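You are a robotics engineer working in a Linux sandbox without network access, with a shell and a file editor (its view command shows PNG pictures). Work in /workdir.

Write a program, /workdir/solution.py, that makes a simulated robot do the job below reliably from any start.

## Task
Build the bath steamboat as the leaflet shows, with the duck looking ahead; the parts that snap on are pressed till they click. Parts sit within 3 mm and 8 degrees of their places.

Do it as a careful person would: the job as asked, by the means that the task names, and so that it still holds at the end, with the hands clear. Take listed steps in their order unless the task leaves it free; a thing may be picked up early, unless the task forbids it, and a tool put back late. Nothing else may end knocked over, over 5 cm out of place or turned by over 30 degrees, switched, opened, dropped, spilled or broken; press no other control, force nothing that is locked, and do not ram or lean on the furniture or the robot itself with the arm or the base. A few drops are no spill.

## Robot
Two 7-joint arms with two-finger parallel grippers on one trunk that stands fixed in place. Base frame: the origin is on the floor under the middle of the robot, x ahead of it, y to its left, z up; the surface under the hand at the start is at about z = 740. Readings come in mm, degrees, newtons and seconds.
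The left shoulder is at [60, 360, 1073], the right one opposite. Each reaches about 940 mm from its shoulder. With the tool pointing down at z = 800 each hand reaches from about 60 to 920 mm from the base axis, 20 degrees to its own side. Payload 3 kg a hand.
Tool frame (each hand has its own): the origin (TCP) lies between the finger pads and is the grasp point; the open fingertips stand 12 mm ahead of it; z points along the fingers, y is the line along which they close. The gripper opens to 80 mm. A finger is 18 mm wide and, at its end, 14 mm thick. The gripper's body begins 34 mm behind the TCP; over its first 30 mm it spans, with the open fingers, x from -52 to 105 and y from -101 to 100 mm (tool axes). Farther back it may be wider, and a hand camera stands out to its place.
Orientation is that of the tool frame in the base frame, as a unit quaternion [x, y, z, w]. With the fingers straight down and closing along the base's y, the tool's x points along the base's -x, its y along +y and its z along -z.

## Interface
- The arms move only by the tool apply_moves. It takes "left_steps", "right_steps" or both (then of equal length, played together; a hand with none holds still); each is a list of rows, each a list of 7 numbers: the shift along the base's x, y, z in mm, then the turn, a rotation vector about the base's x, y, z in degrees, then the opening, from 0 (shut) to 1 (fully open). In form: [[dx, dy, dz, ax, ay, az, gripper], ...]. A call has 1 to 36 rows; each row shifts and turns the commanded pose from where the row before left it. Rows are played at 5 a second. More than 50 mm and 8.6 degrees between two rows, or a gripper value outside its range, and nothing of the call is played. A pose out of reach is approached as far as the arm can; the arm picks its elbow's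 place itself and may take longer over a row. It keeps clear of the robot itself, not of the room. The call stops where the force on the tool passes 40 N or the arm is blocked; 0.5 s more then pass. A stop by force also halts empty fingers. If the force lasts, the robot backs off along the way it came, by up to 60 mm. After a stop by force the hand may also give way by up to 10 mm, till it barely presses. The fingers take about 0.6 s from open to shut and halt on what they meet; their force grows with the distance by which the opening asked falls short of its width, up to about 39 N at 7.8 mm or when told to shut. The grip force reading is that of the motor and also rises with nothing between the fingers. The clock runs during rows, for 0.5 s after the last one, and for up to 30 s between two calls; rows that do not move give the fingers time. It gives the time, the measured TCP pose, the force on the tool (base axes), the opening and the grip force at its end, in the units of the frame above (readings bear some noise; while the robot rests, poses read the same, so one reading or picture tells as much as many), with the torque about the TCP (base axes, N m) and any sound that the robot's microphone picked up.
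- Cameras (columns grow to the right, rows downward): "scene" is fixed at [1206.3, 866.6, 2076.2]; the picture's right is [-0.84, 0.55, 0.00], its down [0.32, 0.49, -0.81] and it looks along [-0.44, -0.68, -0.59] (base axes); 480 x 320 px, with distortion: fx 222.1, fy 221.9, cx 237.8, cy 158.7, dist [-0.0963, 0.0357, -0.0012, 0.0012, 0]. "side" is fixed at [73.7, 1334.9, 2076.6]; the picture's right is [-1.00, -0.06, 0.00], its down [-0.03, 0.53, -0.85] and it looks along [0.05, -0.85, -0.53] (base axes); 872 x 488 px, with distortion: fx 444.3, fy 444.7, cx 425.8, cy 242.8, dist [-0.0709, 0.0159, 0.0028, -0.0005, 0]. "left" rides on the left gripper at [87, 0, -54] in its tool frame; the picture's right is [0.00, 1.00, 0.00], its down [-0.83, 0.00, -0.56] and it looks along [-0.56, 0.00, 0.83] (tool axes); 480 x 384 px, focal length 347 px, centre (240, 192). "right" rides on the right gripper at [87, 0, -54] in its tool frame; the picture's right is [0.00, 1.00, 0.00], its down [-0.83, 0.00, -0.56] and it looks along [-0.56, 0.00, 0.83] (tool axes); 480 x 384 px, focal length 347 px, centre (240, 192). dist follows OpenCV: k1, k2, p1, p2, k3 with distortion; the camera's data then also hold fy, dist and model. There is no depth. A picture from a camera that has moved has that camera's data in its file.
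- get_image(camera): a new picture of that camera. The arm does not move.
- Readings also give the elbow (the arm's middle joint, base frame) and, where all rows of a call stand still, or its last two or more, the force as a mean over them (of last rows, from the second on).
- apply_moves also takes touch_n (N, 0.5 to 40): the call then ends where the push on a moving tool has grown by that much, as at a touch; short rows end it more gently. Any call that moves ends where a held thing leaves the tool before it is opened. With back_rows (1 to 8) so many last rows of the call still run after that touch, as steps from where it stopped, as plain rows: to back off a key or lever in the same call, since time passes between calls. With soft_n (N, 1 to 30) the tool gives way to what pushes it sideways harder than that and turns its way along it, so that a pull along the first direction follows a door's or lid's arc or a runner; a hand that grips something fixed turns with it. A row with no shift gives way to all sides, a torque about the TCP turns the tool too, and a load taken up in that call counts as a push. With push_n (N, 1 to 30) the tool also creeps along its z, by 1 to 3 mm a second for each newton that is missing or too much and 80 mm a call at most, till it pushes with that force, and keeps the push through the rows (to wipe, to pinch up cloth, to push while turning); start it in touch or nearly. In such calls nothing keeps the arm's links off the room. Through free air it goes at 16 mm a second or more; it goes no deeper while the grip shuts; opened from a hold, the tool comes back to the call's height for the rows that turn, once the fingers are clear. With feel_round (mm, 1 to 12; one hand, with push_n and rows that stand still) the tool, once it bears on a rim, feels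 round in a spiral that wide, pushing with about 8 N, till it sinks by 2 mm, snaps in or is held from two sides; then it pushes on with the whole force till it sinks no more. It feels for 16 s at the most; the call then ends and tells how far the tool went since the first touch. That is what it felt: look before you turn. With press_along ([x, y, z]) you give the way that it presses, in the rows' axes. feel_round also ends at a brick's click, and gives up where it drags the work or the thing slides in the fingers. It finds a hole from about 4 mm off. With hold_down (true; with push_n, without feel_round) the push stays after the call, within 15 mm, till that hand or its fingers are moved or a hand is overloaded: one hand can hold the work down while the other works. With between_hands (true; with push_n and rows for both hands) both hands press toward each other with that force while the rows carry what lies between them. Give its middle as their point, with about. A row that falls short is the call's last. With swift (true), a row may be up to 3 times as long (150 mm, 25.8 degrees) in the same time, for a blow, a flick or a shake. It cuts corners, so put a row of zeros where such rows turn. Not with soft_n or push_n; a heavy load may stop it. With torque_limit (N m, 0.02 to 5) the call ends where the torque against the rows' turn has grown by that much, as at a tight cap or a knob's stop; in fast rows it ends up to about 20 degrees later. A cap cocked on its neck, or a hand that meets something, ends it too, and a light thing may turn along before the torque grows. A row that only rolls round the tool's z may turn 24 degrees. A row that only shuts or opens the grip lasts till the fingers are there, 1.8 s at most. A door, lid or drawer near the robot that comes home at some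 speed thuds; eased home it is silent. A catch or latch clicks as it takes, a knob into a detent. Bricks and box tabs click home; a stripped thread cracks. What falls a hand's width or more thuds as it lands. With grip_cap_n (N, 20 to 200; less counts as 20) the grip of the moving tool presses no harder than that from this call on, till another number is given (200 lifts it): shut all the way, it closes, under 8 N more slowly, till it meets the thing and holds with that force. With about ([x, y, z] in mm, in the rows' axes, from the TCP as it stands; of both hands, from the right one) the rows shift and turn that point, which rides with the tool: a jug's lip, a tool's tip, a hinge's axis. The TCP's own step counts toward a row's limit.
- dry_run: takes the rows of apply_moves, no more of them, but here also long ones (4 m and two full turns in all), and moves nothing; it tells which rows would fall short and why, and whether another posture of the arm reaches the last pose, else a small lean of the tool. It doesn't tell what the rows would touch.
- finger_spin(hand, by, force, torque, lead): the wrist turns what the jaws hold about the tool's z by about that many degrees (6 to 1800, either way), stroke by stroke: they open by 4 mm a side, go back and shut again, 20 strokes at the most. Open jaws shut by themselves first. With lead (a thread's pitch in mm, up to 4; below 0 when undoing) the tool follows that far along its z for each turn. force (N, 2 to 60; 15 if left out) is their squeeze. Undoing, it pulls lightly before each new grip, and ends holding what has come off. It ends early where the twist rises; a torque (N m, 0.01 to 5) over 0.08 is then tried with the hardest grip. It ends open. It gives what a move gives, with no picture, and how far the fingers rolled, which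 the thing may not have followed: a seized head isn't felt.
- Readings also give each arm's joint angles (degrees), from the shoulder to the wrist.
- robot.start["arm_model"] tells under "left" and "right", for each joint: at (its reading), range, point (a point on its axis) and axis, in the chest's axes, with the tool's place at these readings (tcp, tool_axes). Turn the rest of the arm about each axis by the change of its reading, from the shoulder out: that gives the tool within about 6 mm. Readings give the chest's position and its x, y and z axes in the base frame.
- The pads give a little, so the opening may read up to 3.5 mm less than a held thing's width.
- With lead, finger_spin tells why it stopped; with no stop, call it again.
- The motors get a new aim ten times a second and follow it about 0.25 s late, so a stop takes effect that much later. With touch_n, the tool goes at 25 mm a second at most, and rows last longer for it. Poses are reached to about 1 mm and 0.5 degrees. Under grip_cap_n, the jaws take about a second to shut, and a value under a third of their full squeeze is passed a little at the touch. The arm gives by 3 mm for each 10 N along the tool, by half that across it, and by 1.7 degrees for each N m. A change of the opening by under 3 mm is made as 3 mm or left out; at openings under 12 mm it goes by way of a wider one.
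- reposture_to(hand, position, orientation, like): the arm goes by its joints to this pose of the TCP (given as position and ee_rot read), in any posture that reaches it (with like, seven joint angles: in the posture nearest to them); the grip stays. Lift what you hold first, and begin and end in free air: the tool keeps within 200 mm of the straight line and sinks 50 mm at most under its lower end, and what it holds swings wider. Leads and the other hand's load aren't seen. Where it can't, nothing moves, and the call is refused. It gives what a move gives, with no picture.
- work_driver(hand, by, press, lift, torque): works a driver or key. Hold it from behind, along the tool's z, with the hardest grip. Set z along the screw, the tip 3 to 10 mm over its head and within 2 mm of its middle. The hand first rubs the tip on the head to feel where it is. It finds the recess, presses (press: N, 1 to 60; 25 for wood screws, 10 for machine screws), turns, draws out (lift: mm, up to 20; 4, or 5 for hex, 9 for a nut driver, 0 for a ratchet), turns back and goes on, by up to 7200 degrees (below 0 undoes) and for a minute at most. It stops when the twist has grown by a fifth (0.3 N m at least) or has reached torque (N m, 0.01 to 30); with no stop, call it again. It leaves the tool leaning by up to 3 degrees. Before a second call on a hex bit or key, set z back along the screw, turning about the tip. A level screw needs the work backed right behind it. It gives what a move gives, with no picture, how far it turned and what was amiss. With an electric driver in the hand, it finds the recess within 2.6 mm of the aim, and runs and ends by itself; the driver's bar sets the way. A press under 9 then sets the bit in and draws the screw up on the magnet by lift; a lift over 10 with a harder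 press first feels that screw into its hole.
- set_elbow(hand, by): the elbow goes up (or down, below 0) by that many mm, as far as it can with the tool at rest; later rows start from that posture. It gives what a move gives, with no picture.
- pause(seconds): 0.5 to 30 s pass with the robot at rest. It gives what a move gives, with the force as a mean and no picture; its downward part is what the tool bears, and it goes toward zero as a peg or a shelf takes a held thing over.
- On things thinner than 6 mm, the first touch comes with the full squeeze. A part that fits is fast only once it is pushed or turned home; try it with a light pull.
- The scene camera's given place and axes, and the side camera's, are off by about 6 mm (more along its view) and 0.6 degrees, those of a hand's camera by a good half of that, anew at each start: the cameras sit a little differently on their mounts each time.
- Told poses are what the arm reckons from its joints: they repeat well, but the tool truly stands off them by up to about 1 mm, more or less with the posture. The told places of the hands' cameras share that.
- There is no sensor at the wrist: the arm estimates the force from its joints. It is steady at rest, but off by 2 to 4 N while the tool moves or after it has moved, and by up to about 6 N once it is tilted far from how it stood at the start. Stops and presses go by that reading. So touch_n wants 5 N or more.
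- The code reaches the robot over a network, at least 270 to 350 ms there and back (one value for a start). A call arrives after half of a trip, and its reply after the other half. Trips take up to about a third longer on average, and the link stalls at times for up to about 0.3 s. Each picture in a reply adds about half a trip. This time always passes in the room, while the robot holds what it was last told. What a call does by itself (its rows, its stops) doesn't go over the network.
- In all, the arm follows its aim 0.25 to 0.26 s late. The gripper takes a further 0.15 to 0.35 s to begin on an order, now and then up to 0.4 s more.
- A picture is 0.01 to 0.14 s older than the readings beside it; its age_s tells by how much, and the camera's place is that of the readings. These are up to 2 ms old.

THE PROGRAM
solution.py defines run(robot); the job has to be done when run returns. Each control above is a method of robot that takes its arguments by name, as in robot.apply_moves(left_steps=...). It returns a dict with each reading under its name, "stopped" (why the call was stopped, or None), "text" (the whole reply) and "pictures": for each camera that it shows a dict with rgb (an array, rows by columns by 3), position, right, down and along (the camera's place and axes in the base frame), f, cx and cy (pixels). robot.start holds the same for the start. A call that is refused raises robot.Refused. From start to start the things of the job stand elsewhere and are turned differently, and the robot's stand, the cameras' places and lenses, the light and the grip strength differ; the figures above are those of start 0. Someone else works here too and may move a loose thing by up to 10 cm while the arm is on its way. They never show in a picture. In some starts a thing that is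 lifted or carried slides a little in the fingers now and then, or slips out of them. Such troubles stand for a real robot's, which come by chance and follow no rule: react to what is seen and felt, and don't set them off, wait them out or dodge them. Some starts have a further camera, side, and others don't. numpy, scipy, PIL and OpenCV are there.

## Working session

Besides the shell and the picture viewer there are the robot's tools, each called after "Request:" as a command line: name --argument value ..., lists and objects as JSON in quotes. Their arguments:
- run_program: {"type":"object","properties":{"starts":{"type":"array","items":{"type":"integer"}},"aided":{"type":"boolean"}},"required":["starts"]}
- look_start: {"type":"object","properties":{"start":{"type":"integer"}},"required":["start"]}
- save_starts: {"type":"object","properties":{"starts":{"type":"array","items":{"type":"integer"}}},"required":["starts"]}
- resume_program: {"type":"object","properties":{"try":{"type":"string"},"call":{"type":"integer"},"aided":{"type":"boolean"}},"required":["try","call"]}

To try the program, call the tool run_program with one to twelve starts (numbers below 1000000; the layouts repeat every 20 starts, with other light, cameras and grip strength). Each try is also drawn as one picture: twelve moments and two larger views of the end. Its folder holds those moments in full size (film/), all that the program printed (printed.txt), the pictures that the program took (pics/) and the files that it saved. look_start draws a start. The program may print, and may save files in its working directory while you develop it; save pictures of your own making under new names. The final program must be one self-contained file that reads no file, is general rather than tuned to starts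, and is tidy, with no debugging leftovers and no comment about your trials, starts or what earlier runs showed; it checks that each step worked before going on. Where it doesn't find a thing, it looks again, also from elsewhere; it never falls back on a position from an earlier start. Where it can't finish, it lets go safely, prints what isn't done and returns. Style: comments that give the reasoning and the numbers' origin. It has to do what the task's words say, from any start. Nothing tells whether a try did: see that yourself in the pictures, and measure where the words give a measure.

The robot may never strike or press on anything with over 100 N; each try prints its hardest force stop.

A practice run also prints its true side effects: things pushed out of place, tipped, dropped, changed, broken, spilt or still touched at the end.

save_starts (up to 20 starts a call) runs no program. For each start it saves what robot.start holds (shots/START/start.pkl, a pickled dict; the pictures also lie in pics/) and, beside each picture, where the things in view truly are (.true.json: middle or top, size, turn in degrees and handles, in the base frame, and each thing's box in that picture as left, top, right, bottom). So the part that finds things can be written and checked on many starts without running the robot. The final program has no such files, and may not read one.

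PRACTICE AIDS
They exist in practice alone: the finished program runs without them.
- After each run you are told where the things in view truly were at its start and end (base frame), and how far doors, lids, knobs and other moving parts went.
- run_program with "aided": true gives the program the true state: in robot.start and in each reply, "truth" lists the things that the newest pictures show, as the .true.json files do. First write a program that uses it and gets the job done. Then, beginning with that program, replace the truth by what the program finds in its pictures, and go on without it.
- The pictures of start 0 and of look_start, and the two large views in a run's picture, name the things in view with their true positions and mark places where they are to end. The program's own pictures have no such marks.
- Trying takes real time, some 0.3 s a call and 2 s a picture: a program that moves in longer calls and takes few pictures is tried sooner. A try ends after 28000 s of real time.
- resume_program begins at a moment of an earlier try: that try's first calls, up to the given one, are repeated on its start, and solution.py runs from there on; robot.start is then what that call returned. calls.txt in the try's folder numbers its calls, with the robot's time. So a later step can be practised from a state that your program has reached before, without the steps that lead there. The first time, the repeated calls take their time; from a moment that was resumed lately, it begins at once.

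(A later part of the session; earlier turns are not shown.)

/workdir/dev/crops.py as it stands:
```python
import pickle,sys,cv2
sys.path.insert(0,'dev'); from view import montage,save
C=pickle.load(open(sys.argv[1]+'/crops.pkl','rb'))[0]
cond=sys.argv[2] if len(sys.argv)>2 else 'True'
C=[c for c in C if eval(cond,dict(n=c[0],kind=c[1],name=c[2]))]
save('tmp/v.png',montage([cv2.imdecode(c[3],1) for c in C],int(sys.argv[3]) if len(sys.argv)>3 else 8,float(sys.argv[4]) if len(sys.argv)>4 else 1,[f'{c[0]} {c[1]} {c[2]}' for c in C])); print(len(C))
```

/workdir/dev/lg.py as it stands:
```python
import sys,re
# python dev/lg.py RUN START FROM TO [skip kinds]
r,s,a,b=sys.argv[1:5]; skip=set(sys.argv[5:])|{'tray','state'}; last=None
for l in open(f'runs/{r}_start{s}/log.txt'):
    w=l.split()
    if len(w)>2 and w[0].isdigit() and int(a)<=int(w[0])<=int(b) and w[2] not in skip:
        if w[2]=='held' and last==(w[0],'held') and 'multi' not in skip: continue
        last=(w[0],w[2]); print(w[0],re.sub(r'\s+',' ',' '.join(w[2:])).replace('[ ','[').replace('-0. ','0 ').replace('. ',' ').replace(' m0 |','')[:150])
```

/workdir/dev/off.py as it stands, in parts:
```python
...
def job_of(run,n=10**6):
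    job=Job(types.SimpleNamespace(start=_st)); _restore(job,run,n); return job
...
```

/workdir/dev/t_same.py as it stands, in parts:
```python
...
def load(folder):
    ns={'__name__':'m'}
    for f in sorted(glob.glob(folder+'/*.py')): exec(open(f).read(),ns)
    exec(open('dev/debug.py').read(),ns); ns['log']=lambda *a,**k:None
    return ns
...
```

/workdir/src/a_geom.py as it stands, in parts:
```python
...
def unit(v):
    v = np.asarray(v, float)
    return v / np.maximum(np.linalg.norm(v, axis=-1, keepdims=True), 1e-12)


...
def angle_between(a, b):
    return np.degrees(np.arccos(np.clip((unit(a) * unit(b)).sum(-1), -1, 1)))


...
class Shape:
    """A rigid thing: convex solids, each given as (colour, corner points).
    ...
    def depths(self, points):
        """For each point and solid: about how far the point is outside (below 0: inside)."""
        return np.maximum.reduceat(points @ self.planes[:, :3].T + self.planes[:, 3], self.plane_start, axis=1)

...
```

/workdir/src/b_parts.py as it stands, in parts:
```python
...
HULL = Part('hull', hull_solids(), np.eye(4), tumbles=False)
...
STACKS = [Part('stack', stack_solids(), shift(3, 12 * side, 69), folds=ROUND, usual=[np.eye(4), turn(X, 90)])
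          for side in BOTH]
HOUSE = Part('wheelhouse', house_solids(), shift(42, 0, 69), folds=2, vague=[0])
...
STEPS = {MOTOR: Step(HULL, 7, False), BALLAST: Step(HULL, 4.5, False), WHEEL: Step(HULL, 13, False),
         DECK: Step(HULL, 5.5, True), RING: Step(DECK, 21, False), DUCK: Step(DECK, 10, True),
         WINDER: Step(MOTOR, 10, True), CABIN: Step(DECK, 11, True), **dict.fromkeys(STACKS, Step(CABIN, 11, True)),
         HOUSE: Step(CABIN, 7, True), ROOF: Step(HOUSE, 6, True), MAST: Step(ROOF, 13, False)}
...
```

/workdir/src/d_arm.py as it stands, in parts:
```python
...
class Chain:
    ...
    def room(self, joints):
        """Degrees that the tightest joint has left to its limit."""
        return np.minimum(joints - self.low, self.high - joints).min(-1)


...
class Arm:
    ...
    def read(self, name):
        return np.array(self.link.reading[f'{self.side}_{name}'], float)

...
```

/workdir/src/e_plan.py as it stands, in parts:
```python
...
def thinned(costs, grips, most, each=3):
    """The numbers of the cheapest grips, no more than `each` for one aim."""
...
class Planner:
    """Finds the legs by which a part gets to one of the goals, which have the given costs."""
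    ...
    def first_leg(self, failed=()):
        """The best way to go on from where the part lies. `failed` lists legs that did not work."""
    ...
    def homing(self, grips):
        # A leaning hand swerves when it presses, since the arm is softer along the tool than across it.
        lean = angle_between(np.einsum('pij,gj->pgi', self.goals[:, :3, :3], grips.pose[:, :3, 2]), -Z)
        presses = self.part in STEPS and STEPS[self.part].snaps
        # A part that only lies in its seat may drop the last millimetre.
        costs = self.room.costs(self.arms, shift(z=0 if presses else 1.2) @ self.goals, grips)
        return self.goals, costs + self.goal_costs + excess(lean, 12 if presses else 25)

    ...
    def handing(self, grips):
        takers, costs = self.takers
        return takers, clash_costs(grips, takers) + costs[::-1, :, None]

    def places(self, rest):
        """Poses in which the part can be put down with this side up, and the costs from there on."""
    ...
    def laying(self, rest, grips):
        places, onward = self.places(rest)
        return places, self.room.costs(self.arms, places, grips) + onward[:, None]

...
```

```bash
cd /workdir && python dev/sum.py 028; python dev/lg.py 028 29 440 540 boat host tray | cut -c1-190 | head -60
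```

```text
start28: | duck@169 r-hand7.0w36 | winder@218 l-hand8.7w34 | stack@293 r-table13.0w17tw13 r-hand3.4w17 r-hand6.9w17 | mast@473 r-table12.8w70 NONE <485 TROUBLE the mast is held awkwardly> r-hand3.3w13 END 1194s real 1480 cpu 174 492MB
start29: | motor@48 <60 STOP stopped in row 11 (left hand): the held thing left the tool; the commanded pose is no> <60 TROUBLE stopped in row 11 (left hand): the held> <67 found motor [663. 66.4 786. ] [0. 0. -1.] 1> NONE <69 stroke motor [-2.4 4. 636.1 111.3 769.1 42.3 -51.1 0. 10. 0. ]> <78 found motor [699.7 33.2 740.7] [0. 0. 1.] 1> | ballast@105 l-table5.8w50 | duck@228 r-hand7.9w36 | stack@335 r-table9.3w44 r-hand3.3w17 r-hand6.6w17 <431 STOP stopped in row 15 (left hand): the held thing left the tool; the commanded pose is no> <431 TROUBLE the stack has slipped out of the fingers> <438 found stack [636. 110.6 744.2] [-0. 0. 1.] 1> | wheelho@470 <484 STOP stopped in row 10 (right hand): the held thing left the tool; the commanded pose is n> <484 TROUBLE the wheelhouse has slipped out of the fi> <489 found wheelhouse [736.5 -139.2 755.7] [-1. -0. -0.] 1> NONE <491 stroke wheelhouse> <491 TROUBLE no way is seen to take the wheelhouse> <496 found wheelhouse [735.9 -138.4 754.8] [-1. -0. 0.] 1> NONE <498 stroke wheelhouse> <498 TROUBLE no way is seen to take the wheelhouse> <503 found wheelhouse [736.2 -138.1 754.9] [-1. -0. 0.] 1> NONE <505 stroke wheelhouse> <505 TROUBLE no way is seen to take the wheelhouse> <510 found wheelhouse [736. -138.3 754.8] [-1. -0. 0.] 1> NONE <512 stroke wheelhouse> <512 TROUBLE no way is seen to take the wheelhouse> <517 found wheelhouse [736.7 -138.6 755.4] [-1. -0. -0.] 1> NONE <519 stroke wheelhouse> <519 TROUBLE no way is seen to take the wheelhouse> <524 found wheelhouse [737.4 -138.9 756.6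] [-1. -0. -0.1] 1> NONE <526 stroke wheelhouse> <526 TROUBLE no way is seen to take the wheelhouse> <531 found wheelhouse [738. -139. 757.9] [-1. -0. -0.1] 1> NONE <533 stroke wheelhouse> <533 TROUBLE no way is seen to take the wheelhouse> END 1415s real 1754 cpu 371 499MB
start33: | ballast@76 l-table8.7w50tw13 | wheel@118 peck@149:4.1>4.2 | deck@152 <161 STOP stopped in row 5 (left hand): the held thing left the tool; the commanded pose is now> <161 TROUBLE the deck has slipped out of the fingers> <166 found deck [639.4 291.8 744.3] [0. 0. 1.] 1> | ring@196 peck@225:10.5>6.5 | duck@228 r-table10.8w36 r-hand6.7w36 | stack@334 r-hand4.3w17 r-hand7.7w17 heard thud@401 <401 STOP stopped in row 17 (right hand): the held thing left the tool; the commanded pose is n> <401 TROUBLE the stack has slipped out of the fingers> <408 found stack [747.7 145. 749. ] [-0. 1. 0.] 1> l-hand5.8w17tw25 | roof@488 peck@510:5.8>5.0 peck@522:4.4>3.7 <540 top roof [0.9 -0.2 -2.3 0. -0.2 0.3] 0> | mast@541 r-table14.6w70tw6 r-hand3.3w13 END 1353s real 1637 cpu 167 487MB
start38: | ballast@70 l-table5.8w50 | duck@188 r-hand6.7w36 | winder@235 NONE <237 stroke winder [-0.7 4. 581.6 192.1 767.9 24.4 28.9 0. 12.8 0. ]> <246 found winder [617.8 224.3 752.9] [-0.1 1. -0.2] 1> l-hand5.5w14 <279 SLID [1.6 0.1 -0.5 0.1 9.2 -0.2]> peck@292:12.6>12.3 | stack@343 r-table8.5w44 r-hand3.3w17 r-hand3.4w17 | mast@527 r-table14.7w6 <550 found mast [679.9 -267.9 758.7] [0.2 1. -0.1] 1> r-hand3.4w13 <592 TROUBLE the mast does not sit right> END 1400s real 1749 cpu 213 495MB
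start47: | hull@27 <29 found hull [787.5 186.9 738.1] [-0. -0. 1.] 1> | duck@177 r-hand6.9w36 | winder@227 l-hand5.0w14 <263 SLID [4.4 0. -3.3 -0.1 10.9 -0.1]> peck@273:14.5>14.5 peck@286:14.5>14.4 peck@299:14.3>14.3 peck@312:14.2>14.4 peck@325:14.1>4.5 | stack@360 r-hand3.4w17 r-hand6.8w17 | mast@520 NONE <522 stroke mast [-0.2 4. 915.5 -162. 769.4 -39.5 -13.6 0. 41. 1. ]> <531 found mast [914.2 -149.8 748. ] [0.1 1. -0.1] 1> NONE <533 stroke mast [-0.2 80. 918.9 -220.6 772.7 -42.2 3.1 0. 48.8 1. ]> <541 found mast [875.8 -148. 748.4] [0.1 1. -0.1] 1> r-table14.5w70 r-hand4.0w13 END 1275s real 1585 cpu 181 510MB
440 follow stack l [-0.7 0.2 0.1 -0.3 0 -3.7] e [69 70] m99 | err [0.4 -0.2 0.1] yaw 44 tilt 0/0
445 approach [0.3 -0.1 -0.4 -0.1 -0.1 0 ]
446 close 18.5 17.6
447 held stack l [-0.3 0.1 -0.1 -0.2 0.1 -0.2] e [72] err [0.8 0.1 0.2] yaw 45 tilt 1/0
449 held stack l [0 0 0 -0.1 -0.1 0 ] e [71] err [0.4 0 0 ] yaw 46 tilt 1/0
449 plan stack l home c0.1 w18 tilt1 tw0 at [635 111 785.] real 1255s
452 held stack l [0.1 0.1 0 -0.2 -0.1 0 ] e [66] err [0.9 0.2 0.7] yaw 46 tilt 1/1
457 held stack l [0.1 0 0.1 -0.1 -0.1 0 ] e [53] err [0.9 0.8 0.4] yaw 46 tilt 0/0
462 peck stack 9.2 [-1.3 -1 1.4]
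466 heard snap
467 press stack 1.0 [-0.5 -1.4 -2.1] True -1
470 seated stack l [0.7 -0.2 1.6 -0.3 -0.1 0.2] e [69] err [1 0.2 1.6] yaw -12 tilt 0/0
470 plan wheelhouse r home c0.0 w34 tilt1 tw0 at [740 -340 745.] real 1308s
474 follow wheelhouse r [1.9 5.2 0.6 0 0.3 -1.4] e [68 52 52] m78 | err [1.1 -1.7 1.1] yaw -0 tilt 1/0
479 approach [0.1 -0.2 0.1 -0.3 0.4 0 ]
480 close 33.3 34.0
481 held wheelhouse r [1 0.2 -0.1 0.3 0.4 0.1] e [63] err [1.8 -1.5 1.2] yaw -0 tilt 1/0
483 held wheelhouse r [0 0 -0.1 0 -0.2 0 ] e [66] err [1.5 -0.6 0.8] yaw -0 tilt 1/0
483 plan wheelhouse r home c0.0 w34 tilt1 tw0 at [742 -336 786.] real 1335s
484 STOP stopped in row 10 (right hand): the held thing left the tool; the commanded pose is now the measured one
484 TROUBLE the wheelhouse has slipped out of the fi
489 found wheelhouse [736.5 -139.2 755.7] [-1 0 -0.] 1
489 plan wheelhouse NONE [736.5 -139.2 755.7] [-1 0 -0.]
491 follow wheelhouse r [0.5 1 0.4 0 0 0.5] e [71 68] m95 | err [1.1 -0.2 1.5] yaw -66 tilt 92/90
491 strokes 0 0
491 stroke wheelhouse
491 TROUBLE no way is seen to take the wheelhouse
496 found wheelhouse [735.9 -138.4 754.8] [-1 0 0.] 1
496 plan wheelhouse NONE [735.9 -138.4 754.8] [-1 0 0.]
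498 follow wheelhouse r [0.9 -0.1 0.9 -1.2 -0.9 0.2] e [71 72] m95 | err [0.9 -0.7 1.8] yaw 42 tilt 91/90
498 strokes 0 0
498 stroke wheelhouse
498 TROUBLE no way is seen to take the wheelhouse
503 found wheelhouse [736.2 -138.1 754.9] [-1 0 0.] 1
503 plan wheelhouse NONE [736.2 -138.1 754.9] [-1 0 0.]
505 follow wheelhouse r [0.9 -0.3 1.2 -1.8 -2.6 0.1] e [70 71] m95 | err [1.1 -0.7 2.1] yaw 67 tilt 93/90
505 strokes 0 0
505 stroke wheelhouse
505 TROUBLE no way is seen to take the wheelhouse
510 found wheelhouse [736 -138.3 754.8] [-1 0 0.] 1
510 plan wheelhouse NONE [736 -138.3 754.8] [-1 0 0.]
512 follow wheelhouse r [1.9 -0.3 2 -3 -7.1 0.3] e [73 73] m95 | err [1.8 -0.8 3 ] yaw 78 tilt 97/90
512 strokes 0 0
512 stroke wheelhouse
512 TROUBLE no way is seen to take the wheelhouse
517 found wheelhouse [736.7 -138.6 755.4] [-1 0 -0.] 1
517 plan wheelhouse NONE [736.7 -138.6 755.4] [-1 0 -0.]
519 follow wheelhouse r [1.3 -0.1 1.8 -2.5 -5.9 0.2] e [73 73] m95 | err [2 -0.9 2.9] yaw 77 tilt 97/90
519 strokes 0 0
519 stroke wheelhouse
519 TROUBLE no way is seen to take the wheelhouse
524 found wheelhouse [737.4 -138.9 756.6] [-1 0 -0.1] 1
524 plan wheelhouse NONE [737.4 -138.9 756.6] [-1 0 -0.1]
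526 follow wheelhouse r [-0.1 -1.6 2.9 -10.4 0.6 -0.4] e [72 73] m95 | err [1.3 -2.7 4.5] yaw 22 tilt 97/90
526 strokes 0 0
526 stroke wheelhouse
526 TROUBLE no way is seen to take the wheelhouse
531 found wheelhouse [738 -139 757.9] [-1 0 -0.1] 1
531 plan wheelhouse NONE [738 -139 757.9] [-1 0 -0.1]
533 follow wheelhouse r [-0.2 0.6 0.7 -0.2 -0.1 0.1] e [73 73] m95 | err [1.9 -0.8 2.9] yaw 79 tilt 97/90
```

View /workdir/runs/028_start29/film.png

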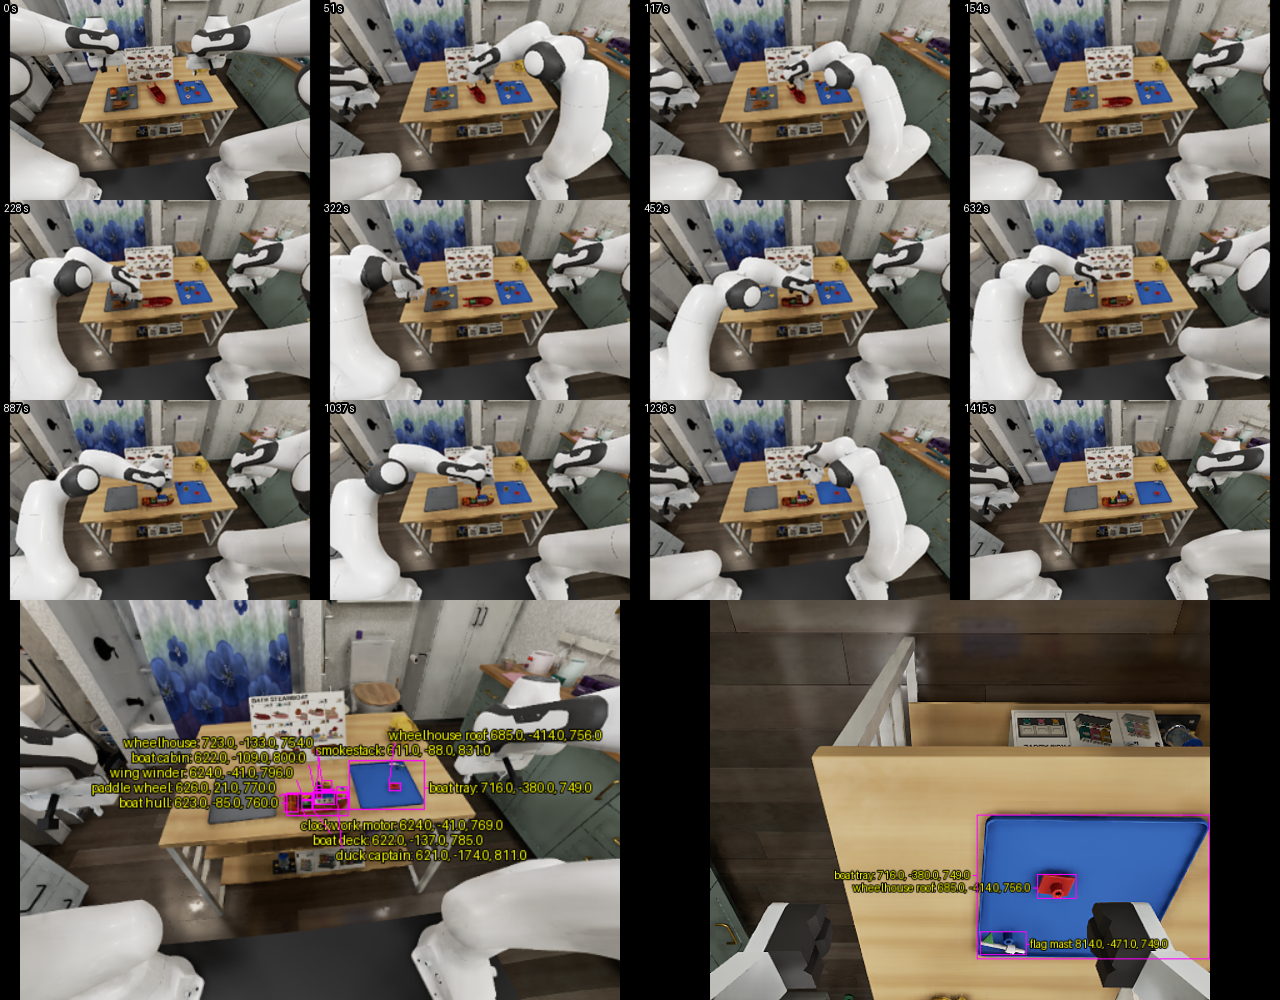

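```bash
cd /workdir && cat > tmp/d1.py <<'EOF'
exec(open('dev/off.py').read())
job=job_of('runs/028_start29')
rec=pickle.load(open('runs/028_start29/crops.pkl','rb'))[1]
T=[r for r in rec if r['n']==491 and r['name']=='wheelhouse'][0]['T']; print(T)
part=HOUSE; job.places[part]=T
p=Planner(job.room(part),job.arms,part,T,job.places[HULL]@part.seat@part.twins)
leg=p.first_leg(); print(leg.cost,p.taking,len(p.grips))
coming=p.grips.copy(); coming.pose,coming.width=coming.start,coming.span
costs=p.room.costs(p.arms,T[None],coming)[:,0]+p.grips.cost
some=thinned(costs.min(0),p.grips,250); g=p.grips[some]
print(len(g),'home',p.homing(g)[1].min(),'hand',p.handing(g)[1].min(initial=np.inf))
for r in p.rests:
    pl,on=p.places(r); print(r[2,:3],len(pl),on.min(initial=np.inf),p.laying(r,g)[1].min(initial=np.inf))
EOF
python tmp/d1.py; cat dev/t_plan.py
```

```text
[[   0.1   -0.3   -0.9  737. ]
 [   0.    -0.9    0.3 -138. ]
 [  -1.    -0.    -0.   756.1]
 [   0.     0.     0.     1. ]]
inf 0.010680113333773542 8530
167 home inf hand inf
[0. 0. 1.] 36 0.00014883836109509356 inf
[-1. -0. -0.] 36 inf inf
[0. 1. 0.] 36 5.773231273022294 inf
[ 0.  0. -1.] 36 4.5626488383610955 inf
exec(open('dev/per.py').read())
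for f in('src/d_arm.py','src/e_plan.py'): exec(open(f).read())
from multiprocessing import Pool
cv2.setNumThreads(1)
st=pickle.load(open('shots/0/start.pkl','rb')); rb=types.SimpleNamespace(start=st)
ARMS=[Arm(rb,'left'),Arm(rb,'right')]
F=pickle.load(open('tmp/found.pkl','rb'))
def table_of(s):
    f=f'tmp/table{s}.pkl'
    if not os.path.exists(f):
        arms,V=load(s); SV=[v for v in V if v.tag=='survey']; t=Table(SV,F[s]['hull']); d=dict(t.__dict__); d['trays']=[T for _,T in t.trays]; pickle.dump(d,open(f,'wb'))
    t=Table.__new__(Table); t.__dict__=pickle.load(open(f,'rb')); t.trays=list(zip(TRAYS.values(),t.trays)); return t
sg=lambda t:np.sign(t[2,0]+1e-3)*angle_between(t[:3,2],-Z)
def show(part,T,leg):
    if not np.isfinite(leg.cost): return f'{part.name} NONE'
    return f"{part.name[:7]}:{leg.arm.side[0]} {leg.kind} c{leg.cost:.1f} w{leg.grip.width:.0f} {sg(T@leg.grip.start):.0f}"+(f" tw{gap(leg.grip.start,leg.grip.pose)[1]:.0f}" if gap(leg.grip.start,leg.grip.pose)[1]>1 else "")
def simulate(tb,places,only=None):
    out=[]; t0=time.time()
    room=Room(tb,[(p,T) for p,T in places.items() if p is not HULL])
    goals,vals,stay=berths(room,ARMS,places)
    leg=Planner(room,ARMS,HULL,places[HULL],goals,vals).first_leg()
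    out.append(f'stay {stay:.1f} c{leg.cost:.1f}'+(f' {leg.goal[:2,3]} {heading(leg.goal[:3,0]):.0f}' if leg.arm else ''))
    if leg.cost<stay: places[HULL]=leg.goal
    for part in STEPS:
        seat=places[HULL]@part.seat; room=Room(tb,[(p,T) for p,T in places.items() if p is not part])
        for k in range(4*(only is None or part in only)):
            pl=Planner(room,ARMS,part,places[part],seat@part.twins); leg=pl.first_leg(); o=show(part,places[part],leg)
            if leg.kind=='hand':
                W,c=pl.meeting(leg.arm,leg.grip.pose,leg.goal.pose); l2=pl.held_leg(ARMS[ARMS[0] is leg.arm],leg.goal)
                o+=f' m{c:.1f}@{W[2,3]-740:.0f} w{leg.goal.width:.0f} {l2.kind}{l2.cost:.1f}'
            out+=[o]*bool(leg.cost>3.9 or leg.kind!='home')
            if leg.kind!='table': break
            places[part]=shift(z=-1)@leg.goal
        places[part]=seat
    return out,time.time()-t0
def up(tb,p,T):
    c=apply(T,p.corners); return shift(z=max(0,(tb.floor(c)-c[:,2]).max()))@T
def one(s):
    tb=table_of(s); return s,*simulate(tb,{P[n]:up(tb,P[n],T) for n,T in F[s].items()})
if __name__=='__main__':
    with Pool(2) as pool:
        for s,out,t in pool.imap(one,eval(sys.argv[1])): print(s,f'({t:.0f}s)',' | '.join(out),flush=True)
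```

```bash
cd /workdir && cat > dev/stable.py <<'EOF'
# stable rests of the parts (quasi-static), as (share, up vector in the part's frame)
def stable_rests(part,n=300,seed=0):
    rng=np.random.default_rng(seed)
    S=[s for c,s in zip(part.colours,part.solids) if ConvexHull(s).volume>30 and not (part is HOUSE and c=='black')]
    lo,hi=part.corners.min(0),part.corners.max(0); P=rng.uniform(lo,hi,(60000,3)); sh=Shape([('red',s) for s in S],spacing=100); com=P[sh.depths(P).min(1)<0].mean(0)
    C=part.corners[ConvexHull(part.corners).vertices]-com; out=[]
    for _ in range(n):
        u=unit(rng.normal(size=3))
        for step in [0.05]*60+[0.01]*30+[0.002]*20:
            c=unit(u+step*unit(rng.normal(size=(24,3)))); c=np.vstack([u,c]); u=c[(-(C@c.T)).max(0).argmin()]
        for o in out:
            if max((t[:3,:3]@u)@o[1] for t in part.twins)>0.96: o[0]+=1/n; break
        else: out.append([1/n,u])
    return sorted(out,key=lambda o:-o[0])
EOF
cat > tmp/d2.py <<'EOF'
exec(open('dev/off.py').read()); exec(open('dev/stable.py').read())
np.set_printoptions(precision=2)
R={}
for part in STEPS:
    if part is STACKS[1]: continue
    R[part.name]=stable_rests(part)
    print(part.name,*[f"{s:.2f}{u}off{min(angle_between((r@t)[2,:3],u) for r in part.rests for t in part.twins):.0f}" for s,u in R[part.name] if s>0.004],sep=' | ')
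pickle.dump(R,open('tmp/stable.pkl','wb'))
EOF
python tmp/d2.py; grep -h " found " runs/0{22,23,24,25,26,27,28}_start*/log.txt | awk '{$1="";$2="";print}' | sed 's/\[ */[/g' | cut -c1-70 | sort | head -70
```

```text
motor | 0.42[0. 1. 0.]off0 | 0.22[-1. -0. -0.]off0 | 0.21[0. 0. 1.]off0 | 0.14[ 0.8  0.  -0.6]off37
ballast | 0.57[ 0. -0. -1.]off0 | 0.37[-0.  1. -0.]off0 | 0.06[ 1.  0. -0.]off0
wheel | 0.65[ 0.1  1.  -0. ]off6 | 0.35[ 0.55  0.29 -0.79]off52
deck | 0.50[ 0.11 -0.   -0.99]off6 | 0.48[ 0. -0.  1.]off0 | 0.01[-0. -1.  0.]off0 | 0.01[-0.  1. -0.]off0
ring | 0.51[ 0. -0. -1.]off180 | 0.49[ 0. -0.  1.]off0
duck | 0.29[-0.15 -0.97 -0.21]off9 | 0.23[-0.15  0.97 -0.21]off9 | 0.12[-0.45  0.89 -0.  ]off28 | 0.11[-0.45 -0.89 -0.  ]off28 | 0.09[-0. -0.  1.]off0 | 0.06[ 0.14  0.94 -0.32]off12 | 0.06[ 0.14 -0.94 -0.32]off12 | 0.02[ 0. -0. -1.]off0 | 0.01[ 0.77 -0.2  -0.61]off40 | 0.01[ 0.77  0.2  -0.61]off40
winder | 0.82[-0.    0.96 -0.27]off2 | 0.07[ 0. -0. -1.]off0 | 0.06[-0.86  0.    0.51]off31 | 0.05[ 0. -0.  1.]off0
cabin | 0.32[-0.09  0.   -1.  ]off5 | 0.20[0. 0. 1.]off0 | 0.17[ 0. -1. -0.]off0 | 0.15[-0.  1. -0.]off0 | 0.07[ 1.  0. -0.]off0 | 0.06[-1.  0.  0.]off0 | 0.02[-0.   -0.86 -0.52]off31 | 0.01[-0.    0.86 -0.52]off31
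stack | 0.92[0.16 0.99 0.01]off6 | 0.05[-0.  0. -1.]off0 | 0.03[ 0. -0.  1.]off0
wheelhouse | 0.37[-1. -0.  0.]off0 | 0.24[-0.  1.  0.]off0 | 0.22[-0.  0. -1.]off0 | 0.18[0. 0. 1.]off0
roof | 0.44[0. 0. 1.]off0 | 0.22[-0.84 -0.   -0.55]off33 | 0.16[-0.    0.73 -0.69]off43 | 0.08[-0.  0. -1.]off0 | 0.05[-1. -0. -0.]off0 | 0.03[-0.  1.  0.]off0 | 0.01[-0.42  0.42 -0.81]off36 | 0.01[-0.42 -0.42 -0.81]off36
mast | 0.44[ 0.11 -0.99 -0.08]off6 | 0.41[ 0.11  0.99 -0.08]off6 | 0.05[-0.98  0.16 -0.08]off10 | 0.04[-0.98 -0.16 -0.08]off10 | 0.03[-0.89 -0.45 -0.08]off27 | 0.01[-0.33 -0.94 -0.08]off20 | 0.01[-0.89  0.45 -0.08]off27 | 0.01[-0.23  0.97 -0.08]off13
  found ballast [796.4 311.2 744.1] [0. 0. 1.] 1
  found deck [633.5 333.3 744.3] [-0. -0. 1.] 1
  found deck [639.4 291.8 744.3] [0. 0. 1.] 1
  found deck [647.8 306.1 744.1] [0. 0. 1.] 1
  found deck [648.3 306.3 744.1] [-0. -0. 1.] 1
  found deck [686.3 306.7 744. ] [0. 0. 1.] 1
  found duck [1051.4 -525.4 760.2] [0. 0.9 -0.3] 8
  found duck [540.7 -277.5 753.6] [-0.2 1. -0. ] 1
  found duck [614.1 -321.3 760.8] [-0.1 1. -0.2] 1
  found duck [666.2 -413.7 756.3] [0.1 1. -0.2] 1
  found duck [669.5 -214.7 759.6] [-0.2 -1. -0.1] 1
  found duck [691. -351.3 759.9] [-0.2 -1. -0.1] 1
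  found hull [658.7 100.3 740.5] [0. 0. 1.] 1
  found hull [687.4 16.3 740.2] [0. 0. 1.] 1
  found hull [695.7 -2.5 740.2] [0. -0. 1.] 1
  found hull [698.2 122.9 740. ] [0. -0. 1.] 1
  found hull [736.6 20.7 739.2] [0. 0. 1.] 1
  found hull [758.9 107.2 736.8] [-0. -0. 1.] 1
  found hull [787.5 186.9 738.1] [-0. -0. 1.] 1
  found mast [679.9 -267.9 758.7] [0.2 1. -0.1] 1
  found mast [704. 322. 753.2] [0.2 1. -0.1] 1
  found mast [741.1 -337.6 762.3] [0.2 1. -0.2] 1
  found mast [811.2 -375.7 753.4] [0.4 -0.9 0. ] 1
  found mast [818.8 -204.7 758.1] [0.1 1. -0.2] 1
  found mast [820.5 -429.1 755.6] [0.2 1. -0.1] 1
  found mast [820.8 -428.5 752.8] [0.1 1. -0.1] 1
  found mast [836.5 -472.9 756.9] [-0.2 1. -0.1] 1
  found mast [848. -293.8 749.5] [0.1 1. -0.1] 1
  found mast [849.1 -281.1 748.5] [-0.2 1. -0.1] 1
  found mast [855.9 -295.4 749.3] [0.1 1. -0.1] 1
  found mast [862. -175.5 748. ] [0.1 1. -0.1] 1
  found mast [863.8 -189. 747.9] [0.1 1. -0. ] 1
  found mast [873.3 -204.8 749. ] [0.1 1. -0.1] 1
  found mast [875.7 -175.2 748.3] [0.1 1. -0.1] 1
  found mast [875.8 -148. 748.4] [0.1 1. -0.1] 1
  found mast [889.1 -171.1 748.1] [0.1 1. -0.1] 1
  found mast [894.4 -169. 748.6] [0.1 1. -0.1] 1
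  found mast [909.7 -149.7 748.9] [0.1 1. -0.1] 1
  found mast [914.2 -149.8 748. ] [0.1 1. -0.1] 1
  found mast [931.2 -473.1 748.9] [0.1 1. -0.1] 1
  found mast [931.3 -463.6 749.1] [0.1 1. -0.1] 1
  found mast [940.7 -480.4 748.8] [0.1 1. -0.1] 1
  found motor [663. 66.4 786. ] [0. 0. -1.] 1
  found motor [699.7 33.2 740.7] [0. 0. 1.] 1
  found motor [707.7 269.7 745.3] [-0. 0. 1.] 1
  found motor [710.8 234.8 744.9] [0. -0. 1.] 1
  found motor [754.2 156.4 744.2] [-0. 0. 1.] 1
  found motor [762.6 317. 744.1] [-0. -0. 1.] 1
  found ring [628.1 -182.4 744.2] [-0. 0. 1.] 1
  found ring [628.3 -182.4 744.2] [-0. 0. 1.] 1
  found ring [628.4 -182.4 744.2] [-0. -0. 1.] 1
  found ring [628.6 -182.4 744.2] [-0. -0. 1.] 1
  found ring [645.8 -399.9 744.6] [0. 0. 1.] 1
  found ring [664.5 -312.1 744.3] [-0. 0. 1.] 1
  found ring [680. -245.2 744.2] [-0. 0. 1.] 8
  found roof [639.6 -227. 744.5] [0. -0. 1.] 1
  found stack [636. 110.6 744.2] [-0. 0. 1.] 1
  found stack [655.2 -206.5 753.2] [-0. 1. 0.] 1
  found stack [708.2 -612.3 749.1] [0. 1. 0.] 1
  found stack [747.7 145. 749. ] [-0. 1. 0.] 1
  found stack [809.3 22.2 749. ] [0. 1. 0.] 1
  found stack [859. -153. 749.] [-0. 1. 0.] 1
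  found stack [939.4 -376.3 749.1] [0. 1. 0.] 1
  found stack [946.3 -367.2 749.1] [0. 1. 0.] 1
  found wheelhouse [735.9 -138.4 754.8] [-1. -0. 0.] 1
  found wheelhouse [736. -138.3 754.8] [-1. -0. 0.] 1
  found wheelhouse [736.2 -138.1 754.9] [-1. -0. 0.] 1
  found wheelhouse [736.5 -139.2 755.7] [-1. -0. -0.] 1
  found wheelhouse [736.7 -138.6 755.4] [-1. -0. -0.] 1
  found wheelhouse [737.4 -138.9 756.6] [-1. -0. -0.1] 1
```

```bash
cd /workdir && python dev/lg.py 028 29 58 80 boat host tray | cut -c1-170; grep -n "rests\|\.usual\|usual=" src/*.py | cut -c1-160; python dev/crops.py runs/028_start29 "name=='motor' and 60<n<82" 6
```

```text
59 held motor l [0.1 0 -0.2 0 -0.1 0 ] e [56] err [0.4 1.2 1.2] yaw -1 tilt 1/0
59 plan motor l home c1.7 w32 tilt1 tw0 at [711 191 785.] real 218s
60 STOP stopped in row 11 (left hand): the held thing left the tool; the commanded pose is now the measured one
60 TROUBLE stopped in row 11 (left hand): the held
67 found motor [663 66.4 786 ] [0 0 -1.] 1
67 plan motor NONE [663 66.4 786 ] [0 0 -1.]
69 follow motor l [0.6 1.6 -0.8 -0.1 0 -0.9] e [46 60] m78 | err [-0.9 4 -6.7] yaw -4 tilt 179/32
69 strokes 285 105
69 stroke motor [-2.4 4 636.1 111.3 769.1 42.3 -51.1 0 10 0 ]
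74 approach [0 0.1 -0.5 -0.1 -0.1 0.1]
78 found motor [699.7 33.2 740.7] [0 0 1.] 1
78 plan motor l home c2.9 w32 tilt8 tw0 at [700 33 741.] real 301s
src/b_parts.py:122:    seat: its place in the hull's frame. twins: the turns that leave it as it was. rests: the ways it
src/b_parts.py:125:    def __init__(self, name, solids, seat, folds=1, flips=False, usual=(np.eye(4),), tumbles=True, vague=()):
src/b_parts.py:127:        self.name, self.seat, self.round, self.usual = name, seat, folds > 4, len(usual)
src/b_parts.py:130:        self.rests = list(usual)
src/b_parts.py:132:            if all((rest @ twin)[2, :3] @ other[2, :3] < 0.8 for twin in self.twins for other in self.rests):
src/b_parts.py:133:                self.rests.append(rest)
src/b_parts.py:146:             usual=[turn(X, 90)], tumbles=False, vague=[1])
src/b_parts.py:149:DUCK = Part('duck', duck_solids(), shift(87, 0, 50), usual=[np.eye(4), turn(X, 100), turn(X, -100)])
src/b_parts.py:150:WINDER = Part('winder', winder_solids(), shift(-44, 0, 42), folds=2, usual=[np.eye(4), turn(X, 104)])
src/b_parts.py:152:STACKS = [Part('stack', stack_solids(), shift(3, 12 * side, 69), folds=ROUND, usual=[np.eye(4), turn(X, 90)])
src/b_parts.py:156:MAST = Part('mast', mast_solids(), shift(42, 0, 102), usual=[np.eye(4), turn(X, 95), turn(X, -95)])
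src/c_seek.py:80:        for number, rest in enumerate(part.rests if fallen else part.rests[:part.usual]):
src/c_seek.py:92:                tries.append((best, 1.0 if number < part.usual else 0.35, shift(*moved) @ T))
src/e_plan.py:184:def laid(part, rests, spots):
src/e_plan.py:187:    for rest, spot, yaw in itertools.product(rests, spots, range(0, 360, 30)):
src/e_plan.py:226:        rests = part.rests[part is MAST:part.usual] if part.usual > 1 else part.rests
src/e_plan.py:227:        self.rests = [pose(axes=T[:3, :3]) if T[2, :3] @ part.twin_near(rest, T)[2, :3] > 0.8 else rest
src/e_plan.py:228:                      for rest in rests]
src/e_plan.py:264:        for rests, drops in ((self.rests, [0, 3]), ([DOWN @ inv(arm.grip.pose)], [0, 4, 10, 20, 40])):
src/e_plan.py:266:                places = shift(z=drop) @ laid(self.part, rests, spots)
src/e_plan.py:274:        ways += [(REGRASP * (1.3 if k < self.part.usual else 3), 'table', functools.partial(self.laying, rest))
src/e_plan.py:275:                 for k, rest in enumerate(self.rests)]
src/f_scene.py:227:        stuck = gap(T0, self.places[HULL] @ part.seat)[0] < 12          # part way into its seat, it rests on nothing
src/g_job.py:11:SNAP = 1.2                    # a part that snaps on rests this far above its seat till it is pressed
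2
```

View /workdir/tmp/v.png

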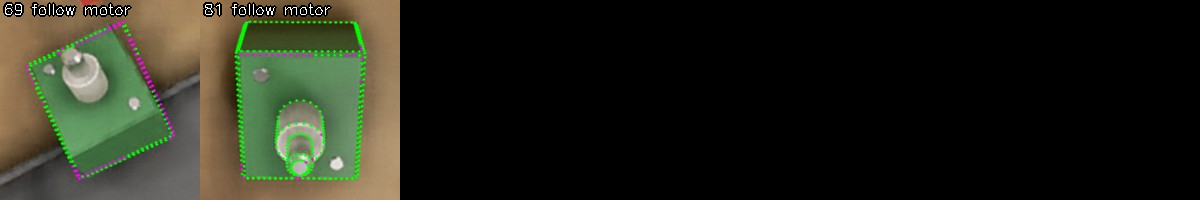

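```bash
cd /workdir && ls runs/028_start29/pics | head -30; ls runs/028_start29; du -sh runs; df -h . | tail -1; sed -n 1,12p runs/028_start29/calls.txt | cut -c1-150
```

```text
000_left.json
000_left.png
000_right.json
000_right.png
000_scene.json
000_scene.png
000_side.json
000_side.png
004_left.json
004_left.png
006_left.json
006_left.png
009_left.json
009_left.png
013_right.json
013_right.png
015_right.json
015_right.png
018_right.json
018_right.png
023_right.json
023_right.png
026_right.json
026_right.png
028_right.json
028_right.png
034_left.json
034_left.png
036_left.json
036_left.png
calls.txt
crops.pkl
film
film.png
joints.pkl
log.txt
pics
printed.txt
solution.py
states.pkl
table.pkl
3.1G	runs
/dev/vda        252G  4.8G   77G   6% /
1 3.1 s apply_moves
2 7.3 s apply_moves
3 7.7 s get_image
4 10.9 s apply_moves
5 11.2 s get_image
6 14.3 s apply_moves
7 14.7 s get_image
8 19.3 s apply_moves
9 23.7 s apply_moves
10 24.0 s get_image
11 27.2 s apply_moves
12 27.6 s get_image
```

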